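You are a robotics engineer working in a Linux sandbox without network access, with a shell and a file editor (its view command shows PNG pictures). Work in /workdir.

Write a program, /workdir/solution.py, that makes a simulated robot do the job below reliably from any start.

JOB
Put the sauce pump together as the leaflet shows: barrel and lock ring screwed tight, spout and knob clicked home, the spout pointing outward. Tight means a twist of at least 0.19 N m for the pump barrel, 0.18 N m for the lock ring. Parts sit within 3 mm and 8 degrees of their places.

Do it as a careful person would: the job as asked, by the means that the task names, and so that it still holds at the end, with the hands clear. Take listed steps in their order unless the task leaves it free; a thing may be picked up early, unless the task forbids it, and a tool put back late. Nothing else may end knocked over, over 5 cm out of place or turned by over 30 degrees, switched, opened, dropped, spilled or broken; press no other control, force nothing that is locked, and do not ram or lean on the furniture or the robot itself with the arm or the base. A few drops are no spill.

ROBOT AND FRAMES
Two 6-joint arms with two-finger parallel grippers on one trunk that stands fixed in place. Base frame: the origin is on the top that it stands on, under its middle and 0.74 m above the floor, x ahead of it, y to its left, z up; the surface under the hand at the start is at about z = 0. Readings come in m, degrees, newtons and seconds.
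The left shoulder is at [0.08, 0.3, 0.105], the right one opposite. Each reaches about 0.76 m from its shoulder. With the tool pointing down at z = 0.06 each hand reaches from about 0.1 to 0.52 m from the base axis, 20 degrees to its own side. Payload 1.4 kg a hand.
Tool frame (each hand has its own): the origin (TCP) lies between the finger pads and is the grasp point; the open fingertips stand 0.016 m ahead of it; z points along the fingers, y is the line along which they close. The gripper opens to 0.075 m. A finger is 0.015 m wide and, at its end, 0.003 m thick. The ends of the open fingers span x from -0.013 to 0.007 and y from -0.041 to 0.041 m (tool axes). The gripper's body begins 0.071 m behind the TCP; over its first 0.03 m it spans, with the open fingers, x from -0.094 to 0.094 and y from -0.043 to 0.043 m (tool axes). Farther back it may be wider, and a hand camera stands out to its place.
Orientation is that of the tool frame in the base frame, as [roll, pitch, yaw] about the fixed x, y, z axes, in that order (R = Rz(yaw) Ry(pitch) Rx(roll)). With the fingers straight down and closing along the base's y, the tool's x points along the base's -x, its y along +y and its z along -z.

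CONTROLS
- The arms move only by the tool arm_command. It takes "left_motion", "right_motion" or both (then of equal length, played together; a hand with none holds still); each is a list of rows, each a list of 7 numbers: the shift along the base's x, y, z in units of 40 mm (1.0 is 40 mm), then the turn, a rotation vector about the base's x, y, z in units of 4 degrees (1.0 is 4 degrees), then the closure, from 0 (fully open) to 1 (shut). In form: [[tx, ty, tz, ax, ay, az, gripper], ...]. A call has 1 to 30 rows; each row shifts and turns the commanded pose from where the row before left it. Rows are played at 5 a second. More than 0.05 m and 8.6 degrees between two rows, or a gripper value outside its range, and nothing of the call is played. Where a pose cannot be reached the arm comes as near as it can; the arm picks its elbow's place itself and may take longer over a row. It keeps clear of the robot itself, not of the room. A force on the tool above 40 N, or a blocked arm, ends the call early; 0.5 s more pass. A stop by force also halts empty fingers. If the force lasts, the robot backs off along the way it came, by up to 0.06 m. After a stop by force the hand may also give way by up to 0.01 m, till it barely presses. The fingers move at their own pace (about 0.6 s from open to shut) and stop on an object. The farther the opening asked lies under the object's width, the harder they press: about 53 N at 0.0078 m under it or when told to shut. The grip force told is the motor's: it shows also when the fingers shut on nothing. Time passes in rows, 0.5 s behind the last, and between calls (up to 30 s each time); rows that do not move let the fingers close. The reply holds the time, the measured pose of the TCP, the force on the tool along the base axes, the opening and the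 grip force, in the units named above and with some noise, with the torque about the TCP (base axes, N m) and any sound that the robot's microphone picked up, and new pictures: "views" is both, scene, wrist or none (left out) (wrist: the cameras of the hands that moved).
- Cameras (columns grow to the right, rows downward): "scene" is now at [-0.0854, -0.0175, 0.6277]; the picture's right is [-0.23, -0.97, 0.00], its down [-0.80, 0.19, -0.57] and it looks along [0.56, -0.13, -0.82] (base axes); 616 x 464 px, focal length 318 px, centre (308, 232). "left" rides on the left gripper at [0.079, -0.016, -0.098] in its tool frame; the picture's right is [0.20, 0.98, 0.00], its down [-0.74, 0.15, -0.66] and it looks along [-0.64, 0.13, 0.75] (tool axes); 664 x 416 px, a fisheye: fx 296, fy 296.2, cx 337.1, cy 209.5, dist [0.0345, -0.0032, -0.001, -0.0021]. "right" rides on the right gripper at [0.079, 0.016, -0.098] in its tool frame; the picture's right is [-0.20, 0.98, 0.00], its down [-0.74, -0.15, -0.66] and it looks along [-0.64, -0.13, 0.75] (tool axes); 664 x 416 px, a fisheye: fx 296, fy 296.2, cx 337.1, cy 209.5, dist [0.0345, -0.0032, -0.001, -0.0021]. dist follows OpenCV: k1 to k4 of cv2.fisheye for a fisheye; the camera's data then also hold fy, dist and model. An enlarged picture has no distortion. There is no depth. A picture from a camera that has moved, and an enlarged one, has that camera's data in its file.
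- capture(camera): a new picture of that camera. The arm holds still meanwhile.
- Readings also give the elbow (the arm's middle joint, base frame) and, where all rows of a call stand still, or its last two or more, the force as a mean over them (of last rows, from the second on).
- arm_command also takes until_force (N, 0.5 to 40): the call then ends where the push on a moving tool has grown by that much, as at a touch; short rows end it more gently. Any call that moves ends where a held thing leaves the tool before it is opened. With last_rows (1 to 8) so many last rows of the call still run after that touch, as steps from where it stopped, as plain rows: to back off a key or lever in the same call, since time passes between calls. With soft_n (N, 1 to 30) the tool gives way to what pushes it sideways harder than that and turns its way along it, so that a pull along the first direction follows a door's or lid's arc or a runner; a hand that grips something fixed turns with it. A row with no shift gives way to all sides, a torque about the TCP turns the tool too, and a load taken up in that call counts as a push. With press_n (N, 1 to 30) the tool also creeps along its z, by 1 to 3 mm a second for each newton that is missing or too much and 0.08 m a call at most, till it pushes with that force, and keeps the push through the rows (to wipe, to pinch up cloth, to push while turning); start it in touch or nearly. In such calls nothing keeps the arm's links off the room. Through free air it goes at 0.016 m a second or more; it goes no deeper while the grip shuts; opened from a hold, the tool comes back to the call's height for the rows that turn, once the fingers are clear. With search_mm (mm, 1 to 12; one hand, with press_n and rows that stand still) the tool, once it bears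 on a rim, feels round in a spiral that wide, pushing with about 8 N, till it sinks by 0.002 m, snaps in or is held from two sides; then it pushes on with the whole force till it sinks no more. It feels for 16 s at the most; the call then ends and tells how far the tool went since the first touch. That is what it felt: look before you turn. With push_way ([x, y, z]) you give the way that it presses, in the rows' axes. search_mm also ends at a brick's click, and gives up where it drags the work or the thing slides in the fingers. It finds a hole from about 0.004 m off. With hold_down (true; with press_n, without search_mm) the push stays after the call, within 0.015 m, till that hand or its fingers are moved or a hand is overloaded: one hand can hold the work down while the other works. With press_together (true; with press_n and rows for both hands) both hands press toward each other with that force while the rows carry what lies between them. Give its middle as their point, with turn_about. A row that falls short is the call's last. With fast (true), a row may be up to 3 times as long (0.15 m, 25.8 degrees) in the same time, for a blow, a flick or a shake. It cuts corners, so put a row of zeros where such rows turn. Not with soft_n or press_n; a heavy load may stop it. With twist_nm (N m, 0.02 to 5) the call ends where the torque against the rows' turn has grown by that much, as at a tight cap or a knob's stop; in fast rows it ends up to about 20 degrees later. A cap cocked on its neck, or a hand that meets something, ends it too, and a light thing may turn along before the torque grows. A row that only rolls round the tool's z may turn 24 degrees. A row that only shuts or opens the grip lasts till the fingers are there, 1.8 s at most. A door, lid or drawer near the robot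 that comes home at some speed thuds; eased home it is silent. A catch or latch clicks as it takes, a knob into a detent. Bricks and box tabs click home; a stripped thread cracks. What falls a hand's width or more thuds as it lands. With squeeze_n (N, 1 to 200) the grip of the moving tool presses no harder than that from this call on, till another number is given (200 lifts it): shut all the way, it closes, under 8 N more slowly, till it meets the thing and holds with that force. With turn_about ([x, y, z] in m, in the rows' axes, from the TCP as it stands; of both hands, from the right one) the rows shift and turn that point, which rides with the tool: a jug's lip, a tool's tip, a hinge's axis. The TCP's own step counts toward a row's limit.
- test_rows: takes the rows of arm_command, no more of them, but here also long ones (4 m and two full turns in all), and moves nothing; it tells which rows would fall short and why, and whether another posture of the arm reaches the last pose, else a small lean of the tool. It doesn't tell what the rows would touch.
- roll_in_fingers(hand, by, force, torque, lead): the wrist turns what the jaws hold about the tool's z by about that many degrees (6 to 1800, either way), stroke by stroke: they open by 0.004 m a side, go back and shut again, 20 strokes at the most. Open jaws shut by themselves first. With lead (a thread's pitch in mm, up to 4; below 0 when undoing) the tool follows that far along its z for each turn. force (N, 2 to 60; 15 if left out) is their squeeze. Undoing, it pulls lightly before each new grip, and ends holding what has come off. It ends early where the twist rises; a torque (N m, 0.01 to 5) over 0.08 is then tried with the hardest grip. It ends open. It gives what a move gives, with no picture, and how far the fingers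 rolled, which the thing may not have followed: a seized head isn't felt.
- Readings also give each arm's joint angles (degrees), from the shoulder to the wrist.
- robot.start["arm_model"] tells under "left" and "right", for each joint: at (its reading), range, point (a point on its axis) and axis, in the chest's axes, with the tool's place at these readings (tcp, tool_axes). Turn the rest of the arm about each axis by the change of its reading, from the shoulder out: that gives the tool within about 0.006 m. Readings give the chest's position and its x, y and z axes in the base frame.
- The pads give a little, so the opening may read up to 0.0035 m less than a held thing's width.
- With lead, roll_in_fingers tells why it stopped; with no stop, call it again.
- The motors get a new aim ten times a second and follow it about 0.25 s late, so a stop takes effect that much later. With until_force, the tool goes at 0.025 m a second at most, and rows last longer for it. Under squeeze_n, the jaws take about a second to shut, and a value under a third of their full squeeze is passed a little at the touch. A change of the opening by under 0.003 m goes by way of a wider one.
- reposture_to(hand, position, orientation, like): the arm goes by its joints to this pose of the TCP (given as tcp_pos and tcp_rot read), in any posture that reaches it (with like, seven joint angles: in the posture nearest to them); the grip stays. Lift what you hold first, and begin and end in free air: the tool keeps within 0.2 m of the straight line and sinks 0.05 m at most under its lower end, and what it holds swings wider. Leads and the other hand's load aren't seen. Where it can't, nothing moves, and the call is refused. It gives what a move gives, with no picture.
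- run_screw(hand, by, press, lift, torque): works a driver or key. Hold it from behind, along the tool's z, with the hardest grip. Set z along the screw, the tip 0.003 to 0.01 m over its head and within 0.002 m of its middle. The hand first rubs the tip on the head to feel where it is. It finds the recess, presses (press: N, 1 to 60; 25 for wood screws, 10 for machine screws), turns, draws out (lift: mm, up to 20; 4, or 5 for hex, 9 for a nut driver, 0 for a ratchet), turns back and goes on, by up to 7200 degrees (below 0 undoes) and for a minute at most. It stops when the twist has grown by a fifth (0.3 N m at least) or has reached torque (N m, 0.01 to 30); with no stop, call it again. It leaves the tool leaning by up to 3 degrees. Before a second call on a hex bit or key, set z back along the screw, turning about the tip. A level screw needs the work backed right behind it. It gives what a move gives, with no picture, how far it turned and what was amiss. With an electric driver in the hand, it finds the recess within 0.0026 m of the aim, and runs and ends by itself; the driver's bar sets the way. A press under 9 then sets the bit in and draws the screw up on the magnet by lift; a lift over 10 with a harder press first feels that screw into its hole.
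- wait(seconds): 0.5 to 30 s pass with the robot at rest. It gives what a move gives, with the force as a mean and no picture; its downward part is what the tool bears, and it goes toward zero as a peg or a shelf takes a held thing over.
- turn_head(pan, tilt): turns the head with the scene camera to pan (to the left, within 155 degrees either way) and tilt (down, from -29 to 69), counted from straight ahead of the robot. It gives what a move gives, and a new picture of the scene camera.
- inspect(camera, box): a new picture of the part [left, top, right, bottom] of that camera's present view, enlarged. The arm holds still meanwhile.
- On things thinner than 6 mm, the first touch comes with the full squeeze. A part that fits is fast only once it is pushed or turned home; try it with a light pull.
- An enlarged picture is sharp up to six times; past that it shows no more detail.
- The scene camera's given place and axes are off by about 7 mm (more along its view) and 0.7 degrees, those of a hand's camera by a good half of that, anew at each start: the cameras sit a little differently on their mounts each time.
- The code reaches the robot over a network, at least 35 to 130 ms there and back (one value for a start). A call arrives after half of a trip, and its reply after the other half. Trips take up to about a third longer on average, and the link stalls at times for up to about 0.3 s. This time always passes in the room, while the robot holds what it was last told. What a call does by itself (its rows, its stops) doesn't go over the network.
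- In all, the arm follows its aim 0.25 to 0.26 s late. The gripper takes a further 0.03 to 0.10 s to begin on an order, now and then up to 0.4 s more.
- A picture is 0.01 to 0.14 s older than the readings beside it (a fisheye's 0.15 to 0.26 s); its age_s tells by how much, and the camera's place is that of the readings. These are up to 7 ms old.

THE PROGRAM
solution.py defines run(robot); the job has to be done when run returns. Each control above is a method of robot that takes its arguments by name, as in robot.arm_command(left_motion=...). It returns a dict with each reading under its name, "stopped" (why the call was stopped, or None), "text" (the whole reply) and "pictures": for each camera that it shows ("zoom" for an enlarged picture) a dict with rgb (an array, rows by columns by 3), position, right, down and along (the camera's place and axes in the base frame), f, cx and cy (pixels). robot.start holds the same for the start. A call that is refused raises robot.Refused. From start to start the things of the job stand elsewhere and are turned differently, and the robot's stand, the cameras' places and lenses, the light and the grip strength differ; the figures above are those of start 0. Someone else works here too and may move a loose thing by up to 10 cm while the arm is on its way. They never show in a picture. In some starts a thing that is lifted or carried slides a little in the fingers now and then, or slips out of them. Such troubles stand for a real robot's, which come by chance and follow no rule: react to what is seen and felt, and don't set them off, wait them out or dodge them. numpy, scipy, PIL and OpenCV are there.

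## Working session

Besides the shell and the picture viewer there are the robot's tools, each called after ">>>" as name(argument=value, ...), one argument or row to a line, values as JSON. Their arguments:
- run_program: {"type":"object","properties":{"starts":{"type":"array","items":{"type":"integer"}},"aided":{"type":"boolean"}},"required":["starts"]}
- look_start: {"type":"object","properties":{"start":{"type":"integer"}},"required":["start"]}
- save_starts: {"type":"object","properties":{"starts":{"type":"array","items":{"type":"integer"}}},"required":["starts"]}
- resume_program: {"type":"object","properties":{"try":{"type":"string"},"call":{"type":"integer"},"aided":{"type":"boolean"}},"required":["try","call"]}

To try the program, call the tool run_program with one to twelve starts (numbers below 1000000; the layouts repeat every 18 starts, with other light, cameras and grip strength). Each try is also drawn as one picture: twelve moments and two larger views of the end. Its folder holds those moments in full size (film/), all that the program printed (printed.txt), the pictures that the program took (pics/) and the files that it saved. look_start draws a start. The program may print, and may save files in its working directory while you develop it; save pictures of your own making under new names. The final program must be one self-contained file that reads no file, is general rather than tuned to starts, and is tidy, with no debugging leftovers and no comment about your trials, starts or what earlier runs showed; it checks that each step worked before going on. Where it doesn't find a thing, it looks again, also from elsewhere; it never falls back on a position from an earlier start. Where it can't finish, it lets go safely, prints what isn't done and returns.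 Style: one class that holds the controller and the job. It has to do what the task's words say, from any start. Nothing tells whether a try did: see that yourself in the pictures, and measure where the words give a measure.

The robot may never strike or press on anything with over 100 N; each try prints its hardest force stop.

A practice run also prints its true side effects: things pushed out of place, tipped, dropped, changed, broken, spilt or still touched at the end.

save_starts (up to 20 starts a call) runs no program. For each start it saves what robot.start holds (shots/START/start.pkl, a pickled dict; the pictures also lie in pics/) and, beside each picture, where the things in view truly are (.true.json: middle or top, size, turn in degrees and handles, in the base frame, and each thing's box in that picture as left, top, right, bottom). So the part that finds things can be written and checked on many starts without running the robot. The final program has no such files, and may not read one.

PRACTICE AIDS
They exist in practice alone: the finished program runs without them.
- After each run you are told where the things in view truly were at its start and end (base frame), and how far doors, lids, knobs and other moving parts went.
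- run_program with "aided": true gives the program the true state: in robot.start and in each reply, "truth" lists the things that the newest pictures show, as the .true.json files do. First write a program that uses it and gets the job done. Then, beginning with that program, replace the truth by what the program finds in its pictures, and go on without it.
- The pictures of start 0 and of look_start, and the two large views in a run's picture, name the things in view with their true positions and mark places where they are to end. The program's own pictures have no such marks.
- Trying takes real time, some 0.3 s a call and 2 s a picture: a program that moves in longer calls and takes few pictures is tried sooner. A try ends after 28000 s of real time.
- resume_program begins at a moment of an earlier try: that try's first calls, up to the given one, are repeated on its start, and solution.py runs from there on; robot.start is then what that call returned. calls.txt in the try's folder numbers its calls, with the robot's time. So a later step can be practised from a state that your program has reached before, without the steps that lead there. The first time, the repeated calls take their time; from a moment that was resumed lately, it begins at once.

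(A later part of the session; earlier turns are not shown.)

```bash
cd /workdir && sed -n 980,1270p pump.py
```

```text
# ---------------------------------------------------------------- planning

Arm = namedtuple("Arm", "hand errors mount")
SAFE_LEVEL = 0.13
KNOT_MARGINS = np.array([[4, 4, 13, 4, 4, 4], [-4, -4, -15, -4, -4, -4]]) * DEG      # a stretched arm misreads forces
SURFACES = {name: surface(shape) for name, shape in SHAPES.items()}
FIXTURE_POINTS = np.vstack([apply(T, surface(shape, 0.015)) for shape, T in FIXTURES])
HAND_CORNERS = MM * np.array([(x, y, z) for y in (-50, 50) for x, z in ((-94, -58), (8, -58))]
                             + [(x, 0, z) for x, z in ((84, -76), (104, -84), (112, -104), (-92, -58), (-33, -17))])


def tool_pose(arm, q):
    """Where the fingers truly are at these joint readings."""
    return camera_pose(arm.hand, arm.errors, q, gravity_load(arm.hand, q)) @ inverse(arm.mount)


def joints_for(arm, T):
    """The joint readings at which the fingers truly are at T."""
    drawn = inverse(nudge(arm.errors[:6])) @ T @ arm.mount @ inverse(nominal_mount(arm.hand) @ nudge(arm.errors[18:]))
    q = joint_angles(arm.hand, drawn) - arm.errors[6:12]
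    return q - arm.errors[12:18] * gravity_load(arm.hand, q)


def joint_limits(arm):
    """The readings between which the joints are in range, both as read and as they truly stand."""
    offsets = [arm.errors[6:12], np.zeros(6)] if arm.errors.any() else np.array([[-6], [6]]) * DEG
    return JOINT_LOW - np.min(offsets, 0), JOINT_HIGH - np.max(offsets, 0)


def joint_room(arm, q):
    low, high = joint_limits(arm)
    return np.minimum(q - low, high - q).min()


def between(A, B, share):
    """The pose at this share of the straight way from A to B."""
    turn = rotation(share * rotation_vector(B[:3, :3] @ A[:3, :3].T))
    return pose(turn @ A[:3, :3], A[:3, 3] + share * (B - A)[:3, 3])


def gap(A, B):
    """The distance and the angle between two poses."""
    return norm((B - A)[:3, 3]), norm(rotation_vector(B[:3, :3] @ A[:3, :3].T))


def straight(A, B, step, turn_step):
    """Poses on the straight way from A to B, no farther apart than these steps; B is the last."""
    count = int(max(np.array(gap(A, B)) / (step, turn_step))) + 1
    return [between(A, B, (k + 1) / count) for k in range(count)]


def hand_clearance(hand, T, opening, obstacles, load=None):
    """How far the fingers, the gripper's body and the load keep from obstacle points; 0.03 if farther."""
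    local = apply(inverse(T), obstacles)
    near = local[(np.abs(local - (0.008, 0, -0.09)) < (0.135, 0.11, 0.135)).all(1)]
    gaps = [finger_distance(near, opening), body_distance(hand, near) - 3 * MM, apply(T, HAND_CORNERS)[:, 2] - 3 * MM]
    if load is not None:
        shape, local = SHAPES[load.name], apply(inverse(load.place), local)
        gaps.append(distance(shape._replace(bores=()), local[norm(local) < extent(shape) + 0.03]))
    return np.concatenate(gaps).min(initial=0.03)


def arm_clearance(hand, q, obstacles):
    """How far the forearm and the wrist keep from obstacle points, and the hand from the upper arm."""
    frames = link_frames(hand, q)
    lift, elbow, pitch, wrist = (F[:3, 3] for F in frames[1:5])
    high = obstacles[obstacles[:, 2] > min(pitch[2], wrist[2]) - 0.13]
    rods = ((elbow, pitch, 0.04), (pitch, wrist, 0.036), (wrist, apply(frames[4], (-0.065, 0, 0)), 0.033))
    own = rod_distance(apply(frames[-1], HAND_CORNERS), lift, elbow, 0.045)
    return np.concatenate([rod_distance(high, *rod) for rod in rods] + [own]).min(initial=0.03)


def travel_clearance(arm, q, opening, obstacles, load):
    """The least gap at these joint readings, the bench included."""
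    T = tool_pose(arm, q)
    lowest = apply(T, [(x, y * (opening / 2 + 0.003), FINGER_TIP) for x in (-0.007, 0.007) for y in (-1, 1)])[:, 2].min()
    if load is not None:
        lowest = min(lowest, apply(T @ load.place, SURFACES[load.name])[:, 2].min())
    return min(lowest, hand_clearance(arm.hand, T, opening, obstacles, load), arm_clearance(arm.hand, q, obstacles))


def joint_steps(hand, knots, step):
    """Joint angles along the knots, so close that no part of the hand goes much farther than step."""
    path = []
    for a, b in zip(knots, knots[1:]):
        shift, turn = gap(link_frames(hand, a)[-1], link_frames(hand, b)[-1])
        count = int(max(shift, 0.22 * turn, 0.2 * np.abs(b - a).max(), 0.35 * abs(b[0] - a[0])) / step) + 1
        path += list(a + (b - a) * np.arange(1, count + 1)[:, None] / count)
    return path


def free_way(arm, start, goal, opening, obstacles, load):
    """Knots of a way in joint space that keeps clear of the obstacles, or None. An empty hand goes above all
    loose parts if it can, since they may be moved; a load goes low, since it may fall."""
    def clearance(q):
        return travel_clearance(arm, q, opening, obstacles, load)

    def clear(a, b):
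        steps = joint_steps(arm.hand, [a, b], 0.01)
        for q in steps[len(steps) // 2::4] + steps:
            places = link_frames(arm.hand, q)[-1][:3, 3]
            if clearance(q) < min([0.016] + [room - MM + 0.1 * norm(places - end) for end, room in ends]):
                return False
        return True

    def raised(q, height):
        return np.clip(joints_for(arm, shifted(tool_pose(arm, q), UP * height)), *limits)

    limits = joint_limits(arm) + KNOT_MARGINS
    ends = [(link_frames(arm.hand, q)[-1][:3, 3], clearance(q)) for q in (start, goal)]
    heights = [tool_pose(arm, q)[2, 3] for q in (start, goal)]
    levels = sorted(min(heights) + np.arange(0, 0.35, 0.025), key=lambda level: load is None and level < SAFE_LEVEL)
    ways = [[start, *(raised(q, level - z) for q, z in zip((start, goal), heights) if z < level), goal] for level in levels]
    chance = np.random.default_rng(0)
    for _ in range(150):
        sway = chance.normal(size=6) * (20, 20, 12, 8, 5, 20) * DEG
        vias = [raised(q, chance.uniform(0, 0.15)) + sway * chance.uniform() for q in (start, goal)]
        ways.append([start, *np.clip(vias, *limits), goal])
    return next((way for way in ways if all(clear(a, b) for a, b in zip(way, way[1:]))), None)


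# Where the fingers take a part: between two heights, across a width (mm), with a force (N), turned against it by one
# of some angles, and at one of some x on its own axes, of which the first is the best.
Grip = namedtuple("Grip", "low high width force turns xs", defaults=((0,), (0,)))
GRIPS = {"foot": Grip(2.5, 16, 56, 45, (0, 180), (26, 2, 50)), "large ball": Grip(2.5, 16.5, 19, 15), "small ball": Grip(2, 11, 13, 15),
         "barrel": Grip(72, 99, 37, 45), "spring": Grip(18, 35, 28, 25), "plunger": Grip(68, 97, 12, 25),
         "gasket": Grip(2, 7, 52, 15), "lid": Grip(5, 13, 50, 35, range(-120, 121, 15)), "spout": Grip(86, 110, 18, 45, (0, 180)),
         "ring": Grip(3, 18, 49, 35), "collar": Grip(2, 9, 24, 15), "second collar": Grip(2, 9, 24, 15), "knob": Grip(4, 20, 34, 35)}
# How far a part leans when it has fallen over (degrees), and at which heights on its axis the fingers then take it (mm).
Fall = namedtuple("Fall", "lean holds")
FALLS = {"barrel": Fall(85.4, (86, 45)), "spring": Fall(90, (26, 18)), "plunger": Fall(96, (68, 35, 80)),
         "spout": Fall(90, (72, 60, 90, 30)), "ring": Fall(90, (10, 10)), "collar": Fall(90, (5, 5)),
         "second collar": Fall(90, (5, 5)), "knob": Fall(90, (9, 9))}
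PITCH, SCREW_SPARE = 0.002, 0.014
# Where a part goes, in the order of the leaflet and in the foot's frame: at x, with its underside at these heights
# (mm). It comes sideways at a height that clears the pump, has to be in line at its entry, is let go at another height
# and ends at its home. It is pushed on with a force (N), or drops the last of the way if that is 0.
Seat = namedtuple("Seat", "x clear entry let_go home force")
SEATS = {"large ball": Seat(0, 30, 30, 29.5, 12, 0), "small ball": Seat(58, 45, 45, 44.5, 18, 0),
         "barrel": Seat(0, 30, 30, 24, 18, 7), "spring": Seat(0, 118, 118, 103, 30, 0), "plunger": Seat(0, 118, 118, 66, 66, 6),
         "gasket": Seat(0, 165, 118, 86, 86, 6), "lid": Seat(0, 165, 118, 94, 94, 6), "spout": Seat(58, 97, 97, 32, 32, 8),
         "ring": Seat(0, 165, 150, 114, 108, 6), "collar": Seat(0, 165, 165, 130, 127, 0),
         "second collar": Seat(0, 165, 165, 140, 137, 0), "knob": Seat(0, 165, 165, 155, 155, 8)}
INNER_PARTS, SCREWED_PARTS, SNAPPED_PARTS = ("large ball", "small ball", "spring"), ("barrel", "ring"), ("spout", "knob")
# How far a fitted part may sit off its place, along and about its own axes.
PLAY = {"plunger": (0.2 * MM, 0.2 * MM, 0.2 * MM, DEG, DEG, 0), "lid": (0.3 * MM, 0.3 * MM, 0.2 * MM, 0.2 * DEG, 0.2 * DEG, 2 * DEG),
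        "spout": (0.2 * MM, 0.2 * MM, 0.2 * MM, 0.3 * DEG, 0.3 * DEG, 2 * DEG)}
SPOUT_IN_STAND = pose(rot_y(2 * DEG), (-MM, 0, 4 * MM))       # it sags toward its hook
TILTS = (0, 10, 15, 20, 30, 40, -10, -20, -30)
Way = namedtuple("Way", "hand turn tilt hold")
Approach = namedtuple("Approach", "merit place tool opening lift")
Load = namedtuple("Load", "name place source")      # a held part, its pose in the tool frame, the approach that took it


def is_round(name):
    return len(GRIPS[name].turns) == 1


def top(name):
    return SURFACES[name][:, 2].max()


def bottom(name, T):
    return apply(T, SURFACES[name])[:, 2].min()


def spot_under(name, T):
    return apply(T, UP * top(name) / 2) * (1, 1, 0)


def fallen_poses(name):
    """The poses in which a part may lie on the bench with its middle over the origin."""
    rests = [pose(rot_y(FALLS[name].lean * DEG) @ rot_z(roll * DEG)) for roll in ((0,) if is_round(name) else (-87, 87))]
    rests = [shifted(T, (-top(name) / 2, 0, -bottom(name, T))) for T in rests]
    return [standing(0, 0, 0, yaw * DEG) @ T for T in rests for yaw in range(0, 360, 5)]


def pinch(R, point, low):
    """The tool's pose with these axes at which the fingers lie on a point and reach down to the height low."""
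    height = low - min(R[2] @ (x, 0, FINGER_TIP) for x in (-0.005, 0.005))
    along = (point[2] - height + R[2, 0] * MM) / R[2, 2]
    return pose(R, point - R @ (-MM, 0, along))


def grasp(name, turn, tilt, hold=0):
    """The tool's pose in the frame of a standing part that it holds with the jaws level."""
    grip = GRIPS[name]
    middle = (grip.low + min(grip.high, grip.low + 20)) / 2
    return pinch(tool_axes(turn * DEG, tilt * DEG), np.array([grip.xs[hold], 0, middle]) * MM, grip.low * MM)


def grasps(name, T):
    """The tool's poses in the frame of a part that rests at T, by turn, tilt and hold. A fallen part can be stood up
    from hold 0, where the fingers lean toward its base and so still come from above when it stands."""
    if not has_fallen(T):
        return {key: grasp(name, *key) for key in product(GRIPS[name].turns, TILTS, range(len(GRIPS[name].xs)))}
    steep = [(180, 40, 0), (180, 32, 0), (180, 24, 0), (0, -32, 0), (0, -24, 0)]
    points, holds = apply(T, UP * MM * np.array(FALLS[name].holds)[:, None]), {}
    for turn, tilt, hold in steep + list(product((0, 180), (0, 15, 30, 40, -15, -30), range(1, len(points)))):
        R = tool_axes(heading(footing(T)) + turn * DEG, tilt * DEG)
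        holds[turn, tilt if hold else 90 - abs(tilt), hold] = inverse(T) @ pinch(R, points[hold], max(points[hold, 2] - 0.01, 2.5 * MM))
    return holds


def off_bench(T):
    """The tool pose T, raised as far as the gripper's body needs to keep off the bench."""
    return shifted(T, UP * max(6 * MM - apply(T, HAND_CORNERS)[:, 2].min(), 0))


def turned_copies(name, T):
    """The poses that are as good as T for this part."""
    return [T @ standing(0, 0, 0, yaw * DEG) for yaw in (range(0, 360, 15) if is_round(name) and not has_fallen(T) else (0,))]


def posture_merit(arm, T, lift):
    """How easy it is for the arm to come straight down onto T; None if it cannot."""
    low, high = joints_for(arm, T), joints_for(arm, shifted(T, UP * lift))
    room = min(joint_room(arm, low), joint_room(arm, high))
    return None if room < 1.5 * DEG else min(room / (12 * DEG), 1) - 0.4 * abs(low[4]) - 0.25 * abs(low[5])


def best_approach(arm, name, places, held, lift, obstacles, spares=(0.016, 0.008)):
    """Of the part's places, the one where the arm can best open and shut its fingers on it, and rise by lift."""
    width, best = GRIPS[name].width * MM, None
    near = obstacles[norm(obstacles[:, :2] - places[0][:2, 3]) < 0.3]
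    merits = [(posture_merit(arm, place @ held, lift), k) for k, place in enumerate(places)]
    for merit, k in sorted((entry for entry in merits if entry[0] is not None), reverse=True):
        if best is not None and merit + 2 < best.merit:
            break
        T = places[k] @ held
        if arm_clearance(arm.hand, joints_for(arm, T), obstacles) < 0.012:
            continue
        for spare in spares:
            room = min(hand_clearance(arm.hand, shifted(T, UP * z), opening, near)
                       for z, opening in ((0, width), (0, width + spare), (lift / 2, width + spare), (lift, width + spare)))
            total = merit + 1.5 * min(room / 0.012, 1) + 0.5 * spare / spares[0]
            if room > 2 * MM and (best is None or total > best.merit):
                best = Approach(total, places[k], T, width + spare, lift)
            if room > 0.012:
                break
    return best


def best_way(takes, puts):
    """The way of holding a part that suits both sets of approaches best, or None."""
    return max((way for way in takes if way in puts), default=None,
               key=lambda way: takes[way].merit + puts[way].merit - abs(way.tilt) / 20 - 2 * bool(way.hold))


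def pick_lift(name):
    """How far the fingers rise from their grip to be clear of the part."""
    return top(name) - GRIPS[name].low * MM + 0.015


def seat_lift(name):
    return max((SEATS[name].clear - SEATS[name].let_go + 10) * MM, pick_lift(name))


def in_line(name, height):
    """The pose, in the foot's frame, of a part in line with its seat at this height in mm."""
    return standing(SEATS[name].x * MM, 0, height * MM)


def built_before(name):
    """Points on the pump, in the foot's frame, as it stands when this part's turn has come."""
    earlier = list(SEATS)[:list(SEATS).index(name)]
    return np.vstack([SURFACES["foot"]] + [apply(in_line(part, SEATS[part].home), SURFACES[part]) for part in earlier])


TOWERS = {name: cKDTree(points[points[:, 2] > 0.05, :2]) for name in SEATS for points in [built_before(name)]}
SITES = [standing(x, y, 0, yaw * DEG) for x, y, yaw
         in product(np.arange(0.16, 0.29, 0.02), np.arange(-0.06, 0.07, 0.02), (-110, -90, -70, 70, 90, 110))]


def hinders(name, T, site):
    """Whether a loose part is too near to this site for the work there, or to be taken when its turn has come."""
    local = inverse(site) @ T
    room = floor_distance([(SHAPES["foot"], np.eye(4))], apply(local, SURFACES[name][::3]) * (1, 1, 0)).min()
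    return room < (0.06 if top(name) > 0.05 else 0.02) or (name in TOWERS and TOWERS[name].query(local[:2, 3])[0] < 0.065)


def awkwardness(site):
    """0 for the site at which both arms work best, and about 1 at the edge of those that will do."""
    return max(abs(site[0, 3] - 0.22) / 0.06, abs(site[1, 3]) / 0.06, abs(abs(heading(site)) - 90 * DEG) / (20 * DEG))


# ---------------------------------------------------------------- the controller and the job

PARKED = {hand: np.array([105 * side, 8, 68, 80, 0, 0]) * DEG for hand, side in SIDE.items()}
SEARCH_ORDER = ("lid", "stand", "spout", "barrel", "foot", "plunger", "gasket", "knob", "ring", "collar", "second collar",
```

```bash
cd /workdir && sed -n 1265,1670p pump.py
```

```text
# ---------------------------------------------------------------- the controller and the job

PARKED = {hand: np.array([105 * side, 8, 68, 80, 0, 0]) * DEG for hand, side in SIDE.items()}
SEARCH_ORDER = ("lid", "stand", "spout", "barrel", "foot", "plunger", "gasket", "knob", "ring", "collar", "second collar",
                "spring", "large ball", "small ball")
# Poses for calibrating a hand: reach, swing toward the middle, roll, tilt (degrees) and height.
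HIGH_POSES = ((0.17, 0, 35, 25, 0.2), (0.2, 10, 0, 15, 0.17), (0.2, 25, 60, 8, 0.165), (0.3, 25, 70, 15, 0.18),
              (0.33, 20, 100, 25, 0.22), (0.4, 45, 60, 25, 0.19), (0.32, 50, 0, 15, 0.18), (0.27, 65, 0, 30, 0.24),
              (0.36, 65, -95, 25, 0.2), (0.33, 70, -60, 10, 0.17), (0.2, 50, -50, 10, 0.17), (0.13, 45, -20, 15, 0.165))
LOW_POSES = ((0.15, 30, 0, 0, 0.06), (0.2, 0, 70, 10, 0.06), (0.36, 5, 90, 0, 0.06), (0.46, 25, 90, 20, 0.06),
             (0.3, 35, -30, 20, 0.06), (0.45, 55, 20, 15, 0.06), (0.33, 68, 0, 0, 0.06), (0.33, 68, -70, 0, 0.1),
             (0.2, 70, -80, 0, 0.06))
DOWN = [0.0, 0.0, -1.0]
TRIES = 12


def plain(name, score):
    """Whether this score is proof of the part."""
    return score > {"spring": 0.32, "large ball": 0.4, "small ball": 0.4, "spout": 0.5}.get(name, 0.45)


class Trouble(Exception):
    """A step did not go as planned."""


class PumpAssembler:
    def __init__(self, robot):
        self.robot, self.state, self.sounds = robot, robot.start, ""
        self.arms = {hand: Arm(hand, np.zeros(24), nominal_mount(hand)) for hand in SIDE}
        self.opening = {hand: FULL_OPENING for hand in SIDE}
        self.load = {hand: None for hand in SIDE}
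        self.jitter = {}                # how far each hand's mean place lies from the one last read
        self.free_level = {}            # for a hand that has gone down to a part, the height at which it is free again
        self.parts = {}                 # the poses of the parts that no hand holds
        self.fitted = {}                # the poses of the pump's parts in the foot's frame
        self.site = None                # the foot's pose where the pump is built
        self.misfits = set()            # the parts that are stuck on the pump short of their seats
        self.refuted = {name: [UP] for name in SHAPES}      # the spots at which a hand has looked for a part in vain
        self.last_seen = {}             # for a part that is lost, where it was last
        self.setbacks = 0               # how often the present step has failed
        self.scene_camera = self.frame = self.spots = self.first_picture = None
        self.surroundings = FIXTURE_POINTS
        self.chance = np.random.default_rng(0)

    # ------------------------------------------------------------ readings and motion

    def call(self, name, **arguments):
        try:
            reply = getattr(self.robot, name)(**arguments)
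        except self.robot.Refused as refusal:
            raise Trouble(f"{name} was refused: {refusal}") from refusal
        self.state = reply if "clock" in reply else self.state
        self.sounds += str(reply.get("heard") or "")
        return reply

    def reading(self, hand):
        return pose(Rotation.from_euler("xyz", self.state[hand + "_tcp_rot"], degrees=True).as_matrix(), self.state[hand + "_tcp_pos"])

    def joints(self, hand):
        return joint_angles(hand, self.reading(hand))

    def tool(self, hand):
        return tool_pose(self.arms[hand], self.joints(hand))

    def width(self, hand):
        return self.state[hand + "_width"]

    def play(self, hand, path, rest=0, **options):
        """Takes the arm through a list of joint angles, one to a row, holds it for rest rows, and tells what stopped it."""
        poses = [shifted(self.reading(hand), self.jitter.pop(hand, 0) if path else 0)]
        for q in path:
            poses += straight(poses[-1], link_frames(hand, q)[-1], 0.04, 8.4 * DEG)
        closure = float(np.clip(1 - self.opening[hand] / FULL_OPENING, 0, 1))
        rows = [[*(B - A)[:3, 3] / 0.04, *rotation_vector(B[:3, :3] @ A[:3, :3].T) / (4 * DEG), closure]
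                for A, B in zip(poses, poses[1:])] + [[0.0] * 6 + [closure]] * rest
        for first in range(0, len(rows), 30):
            reply = self.call("arm_command", **{hand + "_motion": np.array(rows[first:first + 30]).tolist()}, **options)
            if self.load[hand] and self.width(hand) < (GRIPS[self.load[hand].name].width - 7) * MM:
                name = self.load[hand].name
                self.last_seen[name], self.load[hand] = spot_under(name, self.held(hand)), None
                raise Trouble(f"the {name} slipped out of the fingers")
            if reply["stopped"] or "out of reach" in reply["text"]:
                return reply["stopped"] or "out of reach"
        return None

    def move(self, hand, T, step=0.008, **options):
        """Moves the fingers straight to T, by about step in a row."""
        poses = straight(shifted(self.tool(hand), self.jitter.get(hand, 0)), T, step, 4 * DEG)
        return self.play(hand, [joints_for(self.arms[hand], goal) for goal in poses], **options)

    def settle(self, hand, T, within=0.3 * MM):
        """Moves straight to T, corrects what the joints' friction leaves and tells whether the hand is there. Each move
        ends a little off by chance, so each further miss is corrected by a smaller share."""
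        rounds = stops = 0
        for _ in range(6):
            stopped = self.move(hand, T, 0.005, until_force=15)
            miss, stops = (T - self.tool(hand))[:3, 3], stops + bool(stopped)
            if stops == 2:
                break
            rounds = 1 if stopped or norm(miss) > 2 * MM else rounds + 1
            self.jitter[hand] = miss * (1 - 1 / rounds)
            if rounds == 3 or rounds == 2 and norm(miss) < within:
                break
        return norm(miss) < 3 * MM

    def reach(self, hand, T, within=0.3 * MM):
        if not self.settle(hand, T, within):
            raise Trouble(f"something is in the way of the {hand} hand")

    def obstacles(self, without=()):
        return np.vstack([self.surroundings] + [apply(T, SURFACES[name]) for name, T in self.parts.items() if name not in without])

    def travel(self, hand, goal):
        """Takes the arm through free air to the goal's joint angles."""
        way = free_way(self.arms[hand], self.joints(hand), goal, self.opening[hand], self.obstacles(), self.load[hand])
        if way is None:
            raise Trouble(f"the {hand} arm finds no free way")
        self.free_level.pop(hand, None)
        stopped = self.play(hand, joint_steps(hand, way, 0.025), rest=1)
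        if stopped:
            self.play(hand, [], rest=3)
            if np.abs(self.joints(hand) - goal).max() > 3 * DEG:
                raise Trouble(f"the {hand} arm was stopped on its way: {stopped}")

    def hover(self, hand, T):
        """Takes one hand through free air to T, from where it may go down, with the other arm out of the way."""
        self.park(OTHER[hand])
        self.travel(hand, joints_for(self.arms[hand], T))
        self.free_level[hand] = T[2, 3]

    def withdraw(self, hand):
        """Rises straight up to where the hand is free."""
        T = self.tool(hand)
        if self.free_level.get(hand, 0) > T[2, 3] + 2 * MM:
            self.move(hand, shifted(T, UP * (self.free_level[hand] - T[2, 3])), rest=1)

    def park(self, hand):
        if np.abs(self.joints(hand) - PARKED[hand]).max() > 3 * DEG:
            self.travel(hand, PARKED[hand])

    def set_opening(self, hand, opening, **options):
        self.opening[hand] = min(opening, FULL_OPENING)
        self.play(hand, [], rest=1, **options)

    # ------------------------------------------------------------ seeing

    def camera(self, name):
        return self.scene_camera if name == "scene" else self.tool(name) @ self.arms[name].mount

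    def picture(self, camera, box=None):
        """A whole or an enlarged picture, with the camera's true pose."""
        if box is None:
            picture = self.call("capture", camera=camera)["pictures"][camera]
        else:
            picture = self.call("inspect", camera=camera, box=[int(round(side)) for side in box])["pictures"]["zoom"]
        picture = dict(picture, rgb=np.asarray(picture["rgb"], np.float32), pose=self.camera(camera))
        if camera != "scene":
            picture["joints"] = self.joints(camera)
        return picture

    def close_up(self, camera, points):
        """An enlarged picture of the place of these points."""
        lens = self.robot.start["pictures"][camera]
        size = np.array(np.shape(lens["rgb"])[1::-1])
        pixels = project(lens, points, self.camera(camera))
        half = np.clip(0.55 * np.ptp(pixels, axis=0) + 8, size / 12, size / 2)
        middle = np.clip((pixels.max(0) + pixels.min(0)) / 2, half, size - half)
        return self.picture(camera, (*(middle - half), *(middle + half)))

    def tiles(self):
        """A whole scene picture, and enlarged ones that cover the bench."""
        whole = self.picture("scene")
        centre, size = np.array([whole["cx"], whole["cy"]]), np.array(whole["rgb"].shape[1::-1])
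        half = size * whole["f"] / 2400
        middles = [np.clip(centre + whole["f"] * np.array([u, v]), half, size - half)
                   for v in (-0.31, 0.03, 0.37) for u in (-0.69, -0.23, 0.23, 0.69)]
        return whole, [self.picture("scene", (*(middle - half), *(middle + half))) for middle in middles]

    def solids(self, without=()):
        return [(SHAPES[name], T) for name, T in self.parts.items() if name not in without]

    def hiding(self, without):
        """Tells how far points lie from all that may hide the named parts."""
        hands = [(inverse(self.tool(hand)), self.width(hand)) for hand in SIDE]
        solids = self.solids(without) + [(SHAPES[load.name], self.held(hand))
                                         for hand, load in self.load.items() if load and load.name not in without]

        def hidden(points):
            fingers = [finger_distance(apply(back, points), width) - MM for back, width in hands]
            return np.minimum.reduce(fingers + [distance_to(solids, points)])

        return hidden

    def fit(self, picture, name, T, spread, pivot=None):
        """The pose of a part near T and its score."""
        return locate(picture, SHAPES[name], T, T if pivot is None else pivot, spread, self.hiding([name]))

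    def fit_widely(self, picture, name, T, spread, pivot=None):
        """As fit, but takes a pose several times as far off if that is clearly better."""
        near, far = (self.fit(picture, name, T, times * np.array(spread), pivot) for times in (1, 3.5))
        return far if far[1] > near[1] + 0.05 else near

    def measure(self, hand, name, T):
        """The pose of a part that should rest at T, from a hand's picture; None if it is not there."""
        picture = self.close_up(hand, apply(T, SURFACES[name]))
        T, score = self.fit_widely(picture, name, T, resting_spread(SHAPES[name], T, 1.5 * MM, 1.5 * DEG), footing(T))
        return T if plain(name, score + 0.08) else None

    def pump_points(self):
        return np.vstack([apply(self.parts[name], SURFACES[name]) for name in self.fitted])

    def place_pump(self, T):
        self.parts.update({name: T @ seat for name, seat in self.fitted.items()})

    def fit_pump(self, picture, focus, spread):
        """Sees where the pump, as far as it is built, stands, unless it is hidden; focus is the point that matters most."""
        solids = [(SHAPES[name], seat) for name, seat in self.fitted.items() if name not in INNER_PARTS]
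        T, score = locate(picture, solids, self.site, pose(p=focus), spread, self.hiding(self.fitted))
        if score == 0:
            return
        for turn in (0, -15, 15) if score < 0.55 else ():
            wide = locate(picture, solids, self.site @ standing(0, 0, 0, turn * DEG), pose(p=focus), (5 * MM, 5 * MM, 0, 0, 0, 6 * DEG),
                          self.hiding(self.fitted))
            T, score = wide if wide[1] > score + 0.05 else (T, score)
        if score < (0.42 if self.setbacks < 2 else 0.32):
            raise Trouble("the pump is not where it was")
        if "lid" in self.fitted and "spout" not in self.fitted and gap(self.site, T)[1] > DEG:
            T = self.foot_under_lid(picture, T)
        self.place_pump(T)
        self.site = self.site if gap(self.site, T)[0] < 2 * MM and gap(self.site, T)[1] < DEG else standing(*T[:2, 3], 0, heading(T))

    def foot_under_lid(self, picture, T):
        """The foot's pose if the pump seems to have turned to T; until the spout is in, the lid may turn alone."""
        self.place_pump(T)
        unturned = T @ standing(0, 0, 0, heading(self.site) - heading(T))
        foot, score = self.fit_widely(picture, "foot", unturned, (0, 0, 0, 0, 0, 3 * DEG))
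        foot = foot if plain("foot", score) else unturned
        self.fitted["lid"] = inverse(foot) @ self.parts["lid"]
        return foot

    def find_pump(self, picture):
        """Looks all over a scene picture for the pump."""
        marker = next(name for name in ("ring", "lid", "barrel", "foot") if name in self.fitted)
        spots = self.spots[~self.behind_arms(self.spots)] + UP * self.fitted[marker][2, 3]
        T = find_resting(picture, SHAPES[marker], spots, self.solids(self.fitted))[0]
        solids = [(SHAPES[name], seat) for name, seat in self.fitted.items() if name not in INNER_PARTS]
        sites = [self.site] + [standing(*T[:2, 3], 0, yaw * DEG) for yaw in range(0, 360, 20) if T is not None]
        fits = [locate(picture, solids, site, site, (2 * MM, 2 * MM, 0, 0, 0, 6 * DEG), self.hiding(self.fitted)) for site in sites]
        self.site = max(fits, key=lambda fit: fit[1])[0]
        self.place_pump(self.site)

    def see_pump(self):
        """Measures the pump with the scene camera, and gives the picture."""
        for hand in SIDE:
            self.park(hand)
        picture = self.close_up("scene", self.pump_points())
        self.fit_pump(picture, self.site[:3, 3], (3 * MM, 3 * MM, 0, 0, 0, 3 * DEG))
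        self.site = self.parts["foot"]
        for name in (name for name in PLAY if name in self.fitted):
            seat = in_line(name, SEATS[name].home) @ standing(0, 0, 0, heading(self.fitted[name]))
            T, score = self.fit(picture, name, self.site @ seat, PLAY[name])
            if plain(name, score):
                self.parts[name], self.fitted[name] = T, inverse(self.site) @ T
        return picture

    # ------------------------------------------------------------ calibrating and finding

    def survey(self):
        """Swings the arms aside, calibrates the scene camera and finds the parts."""
        for hand in SIDE:
            if self.tool(hand)[2, 3] < 0.18 and abs(self.joints(hand)[0]) < 45 * DEG:
                self.move(hand, pose(tool_axes(0, 20 * DEG), self.tool(hand)[:3, 3] + (-0.03, 0, 0.09)), 0.025)
            self.park(hand)
        for pan, tilt in ((0, 60), (4, 63), (-4, 58)):
            view = self.call("turn_head", pan=pan, tilt=tilt)["pictures"]["scene"]
            axes = Rotation.from_matrix(np.array([view["right"], view["down"], view["along"]]).T)
            self.scene_camera = pose(axes.as_matrix(), view["position"])
            whole, tiles = self.tiles()
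            calibration = calibrate_scene(whole, tiles)
            if calibration is not None:
                break
        else:
            raise Trouble("the tape frame and the arms' base plates are not seen")
        self.scene_camera, self.frame = calibration
        whole["pose"] = self.scene_camera
        walls = leaflet_walls(whole, self.frame)
        self.spots = bench_spots(self.frame, walls)
        self.surroundings = np.vstack([FIXTURE_POINTS, walls, next_kit(self.frame)])
        self.first_picture = mosaic(whole, tiles)
        self.take_stock(self.first_picture)

    def behind_arms(self, points):
        """Which points the arms hide from the scene camera."""
        bones = [apply(self.tool(hand), HAND_CORNERS * 0.8) for hand in SIDE]
        for hand in SIDE:
            joints = [frame[:3, 3] for frame in link_frames(hand, self.joints(hand))]
            bones += [np.linspace(a, b, 12) for a, b in zip(joints, joints[1:])]
        return shaded(self.scene_camera[:3, 3], points, np.vstack(bones), 0.045)

    def unseen(self, points, without=()):
        """Which points on the bench the scene camera cannot see."""
        return self.behind_arms(points) | shaded(self.scene_camera[:3, 3], points, self.obstacles(without), 0.008)

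    def find_spout(self, picture):
        """The best pose for the spout in its stand, and its score."""
        stand, spread = self.parts["stand"], (0.7 * MM, 0.7 * MM, 0.3 * MM, 0.01, 0.01, 0.1)
        return max((self.fit(picture, "spout", T @ SPOUT_IN_STAND, spread) for T in (stand, best_turn(picture, SHAPES["spout"], stand))),
                   key=lambda fit: fit[1])

    def find(self, picture, name, spots):
        """Looks for a loose part at these spots of a picture, and tells whether it is there. One that has been lost
        may have fallen over, or onto another part."""
        shape, solids, fits = SHAPES[name], self.solids([name, "spout"] if name == "stand" else [name]), [(None, 0.0)]
        spots = spots[cKDTree(self.refuted[name]).query(spots)[0] > max(0.01, top(name) / 4)]
        if name != "spout":
            fits.append(find_resting(picture, shape, spots, solids))
        elif "stand" in self.parts:
            fits.append(self.find_spout(picture))
        if name in self.last_seen and shape.blocks and not plain(name, fits[-1][1] - 0.1):
            picture, spots = changes(picture, None if "joints" in picture else self.first_picture, spots)
            fits += [find_resting(picture, shape, spots, solids, fallen_poses(name))] if name in FALLS else []
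            fits += [find_resting(picture, shape, on_plates(solids, spots), solids)] if name != "spout" else []
        T, score = max(fits, key=lambda fit: fit[1])
        if plain(name, score):
            self.parts[name] = T
        return plain(name, score)

    def lose(self, name):
        self.last_seen[name] = spot_under(name, self.parts.pop(name))
        self.fitted.pop(name, None)
        self.misfits.discard(name)

    def refute(self, name):
        """Forgets a part, and looks for it elsewhere first."""
        self.lose(name)
        self.refuted[name].append(self.last_seen[name])

    def take_stock(self, picture):
        """Finds the loose parts in a scene picture. One that is not found is forgotten unless its place is hidden."""
        seen = self.spots[~self.behind_arms(self.spots)]
        for name in (name for name in SEARCH_ORDER if name not in {*self.fitted, *self.misfits}):
            if not self.find(picture, name, seen) and name in self.parts and not self.unseen(self.parts[name][:3, 3], [name]):
                self.lose(name)

    def look_at(self, spot, radius, aim):
        """A hand's picture of all within a radius of a spot, taken with the spot at aim in the tool frame;
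        None if no arm gets there."""
        obstacles, hands = self.obstacles(), sorted(SIDE, key=lambda hand: norm(spot - self.tool(hand)[:3, 3]))
        for tilt, hand, swing in product((0, 10, 20, 30, 45), hands, self.chance.permutation((-80, -40, 0, 40, 80))):
            R = tool_axes(np.arctan2(*(spot - shoulder(hand))[1::-1]) + swing * DEG, tilt * DEG)
            T = pose(R, spot - R @ (aim * np.array([1, SIDE[hand], 1])))
            q = joints_for(self.arms[hand], T)
            if joint_room(self.arms[hand], q) > 0 and travel_clearance(self.arms[hand], q, FULL_OPENING, obstacles, None) > 0.02:
                self.set_opening(hand, FULL_OPENING)
                self.hover(hand, T)
                self.play(hand, [], rest=2)
                return self.close_up(hand, spot + rim(block(radius / MM, 0, 0), 0, 0.02)[0])
        return None

    def search(self, name):
        """Looks for a part with the hand cameras, first near its last place and where the scene camera cannot see."""
        spots = self.spots[::23]
        near = np.exp(-(norm(spots - self.last_seen.get(name, UP)) / 0.08) ** 2)
        promise = (0.05 + self.unseen(spots) + 0.5 * near) * (np.exp(-(norm(spots[:, :2] - self.frame[:2]) / 0.3) ** 2) + 3 * near)
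        promise *= floor_distance(self.solids(), spots) > 0
        views = norm(spots[::13, None] - spots) < 0.065
        for _ in range(25):
            best = np.argmax(views @ promise)
            picture = self.look_at(spots[::13][best], 0.08, (0, 0, 0.16))
            if picture and self.find(picture, name, self.spots[norm(self.spots - spots[::13][best]) < 0.08]):
                return
            promise[views[best]] *= 0.02 + 0.5 * shaded(picture["pose"][:3, 3], spots[views[best]], self.obstacles(), 0.008) if picture else 0
        self.refuted[name] = [UP]
        raise Trouble(f"the {name} is nowhere to be seen")

    def pictures_from(self, hand, poses):
        """Hand pictures from these calibration poses, each raised as far as the parts under it need."""
        pictures, side, obstacles = [], SIDE[hand], self.obstacles()
        for reach, swing, roll, tilt, height in poses:
            R = tool_axes(-side * swing * DEG, tilt * DEG) @ rot_z(side * roll * DEG)
            T = pose(R, shoulder(hand) * (1, 1, 0) + rot_z(-side * swing * DEG) @ (reach, 0, height))
            for q in (joint_angles(hand, shifted(T, UP * rise)) for rise in (0, 0.02, 0.04, 0.06)):
                if joint_room(self.arms[hand], q) > 0 and travel_clearance(self.arms[hand], q, FULL_OPENING, obstacles, None) > 0.025:
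                    self.travel(hand, q)
                    pictures.append(self.picture(hand))
                    break
        return pictures

    def calibrate(self, hand):
        """Finds the arm's errors and its camera's mount from pictures of the tape frame."""
        self.set_opening(hand, FULL_OPENING)
        pictures = self.pictures_from(hand, HIGH_POSES)
        errors = calibrate_arm(hand, pictures, self.frame)
        if errors is None:
            raise Trouble(f"the {hand} hand's pictures of the tape frame do not agree")
        self.arms[hand] = Arm(hand, errors, calibrate_mount(hand, errors, pictures))
        pictures += self.pictures_from(hand, LOW_POSES)
        for _ in range(2):
            errors = fit_arm(hand, [sight_tape(hand, picture, errors, self.frame) for picture in pictures], errors)[0]
        self.arms[hand] = Arm(hand, errors, calibrate_mount(hand, errors, pictures))
        self.park(hand)

    # ------------------------------------------------------------ taking and placing
```

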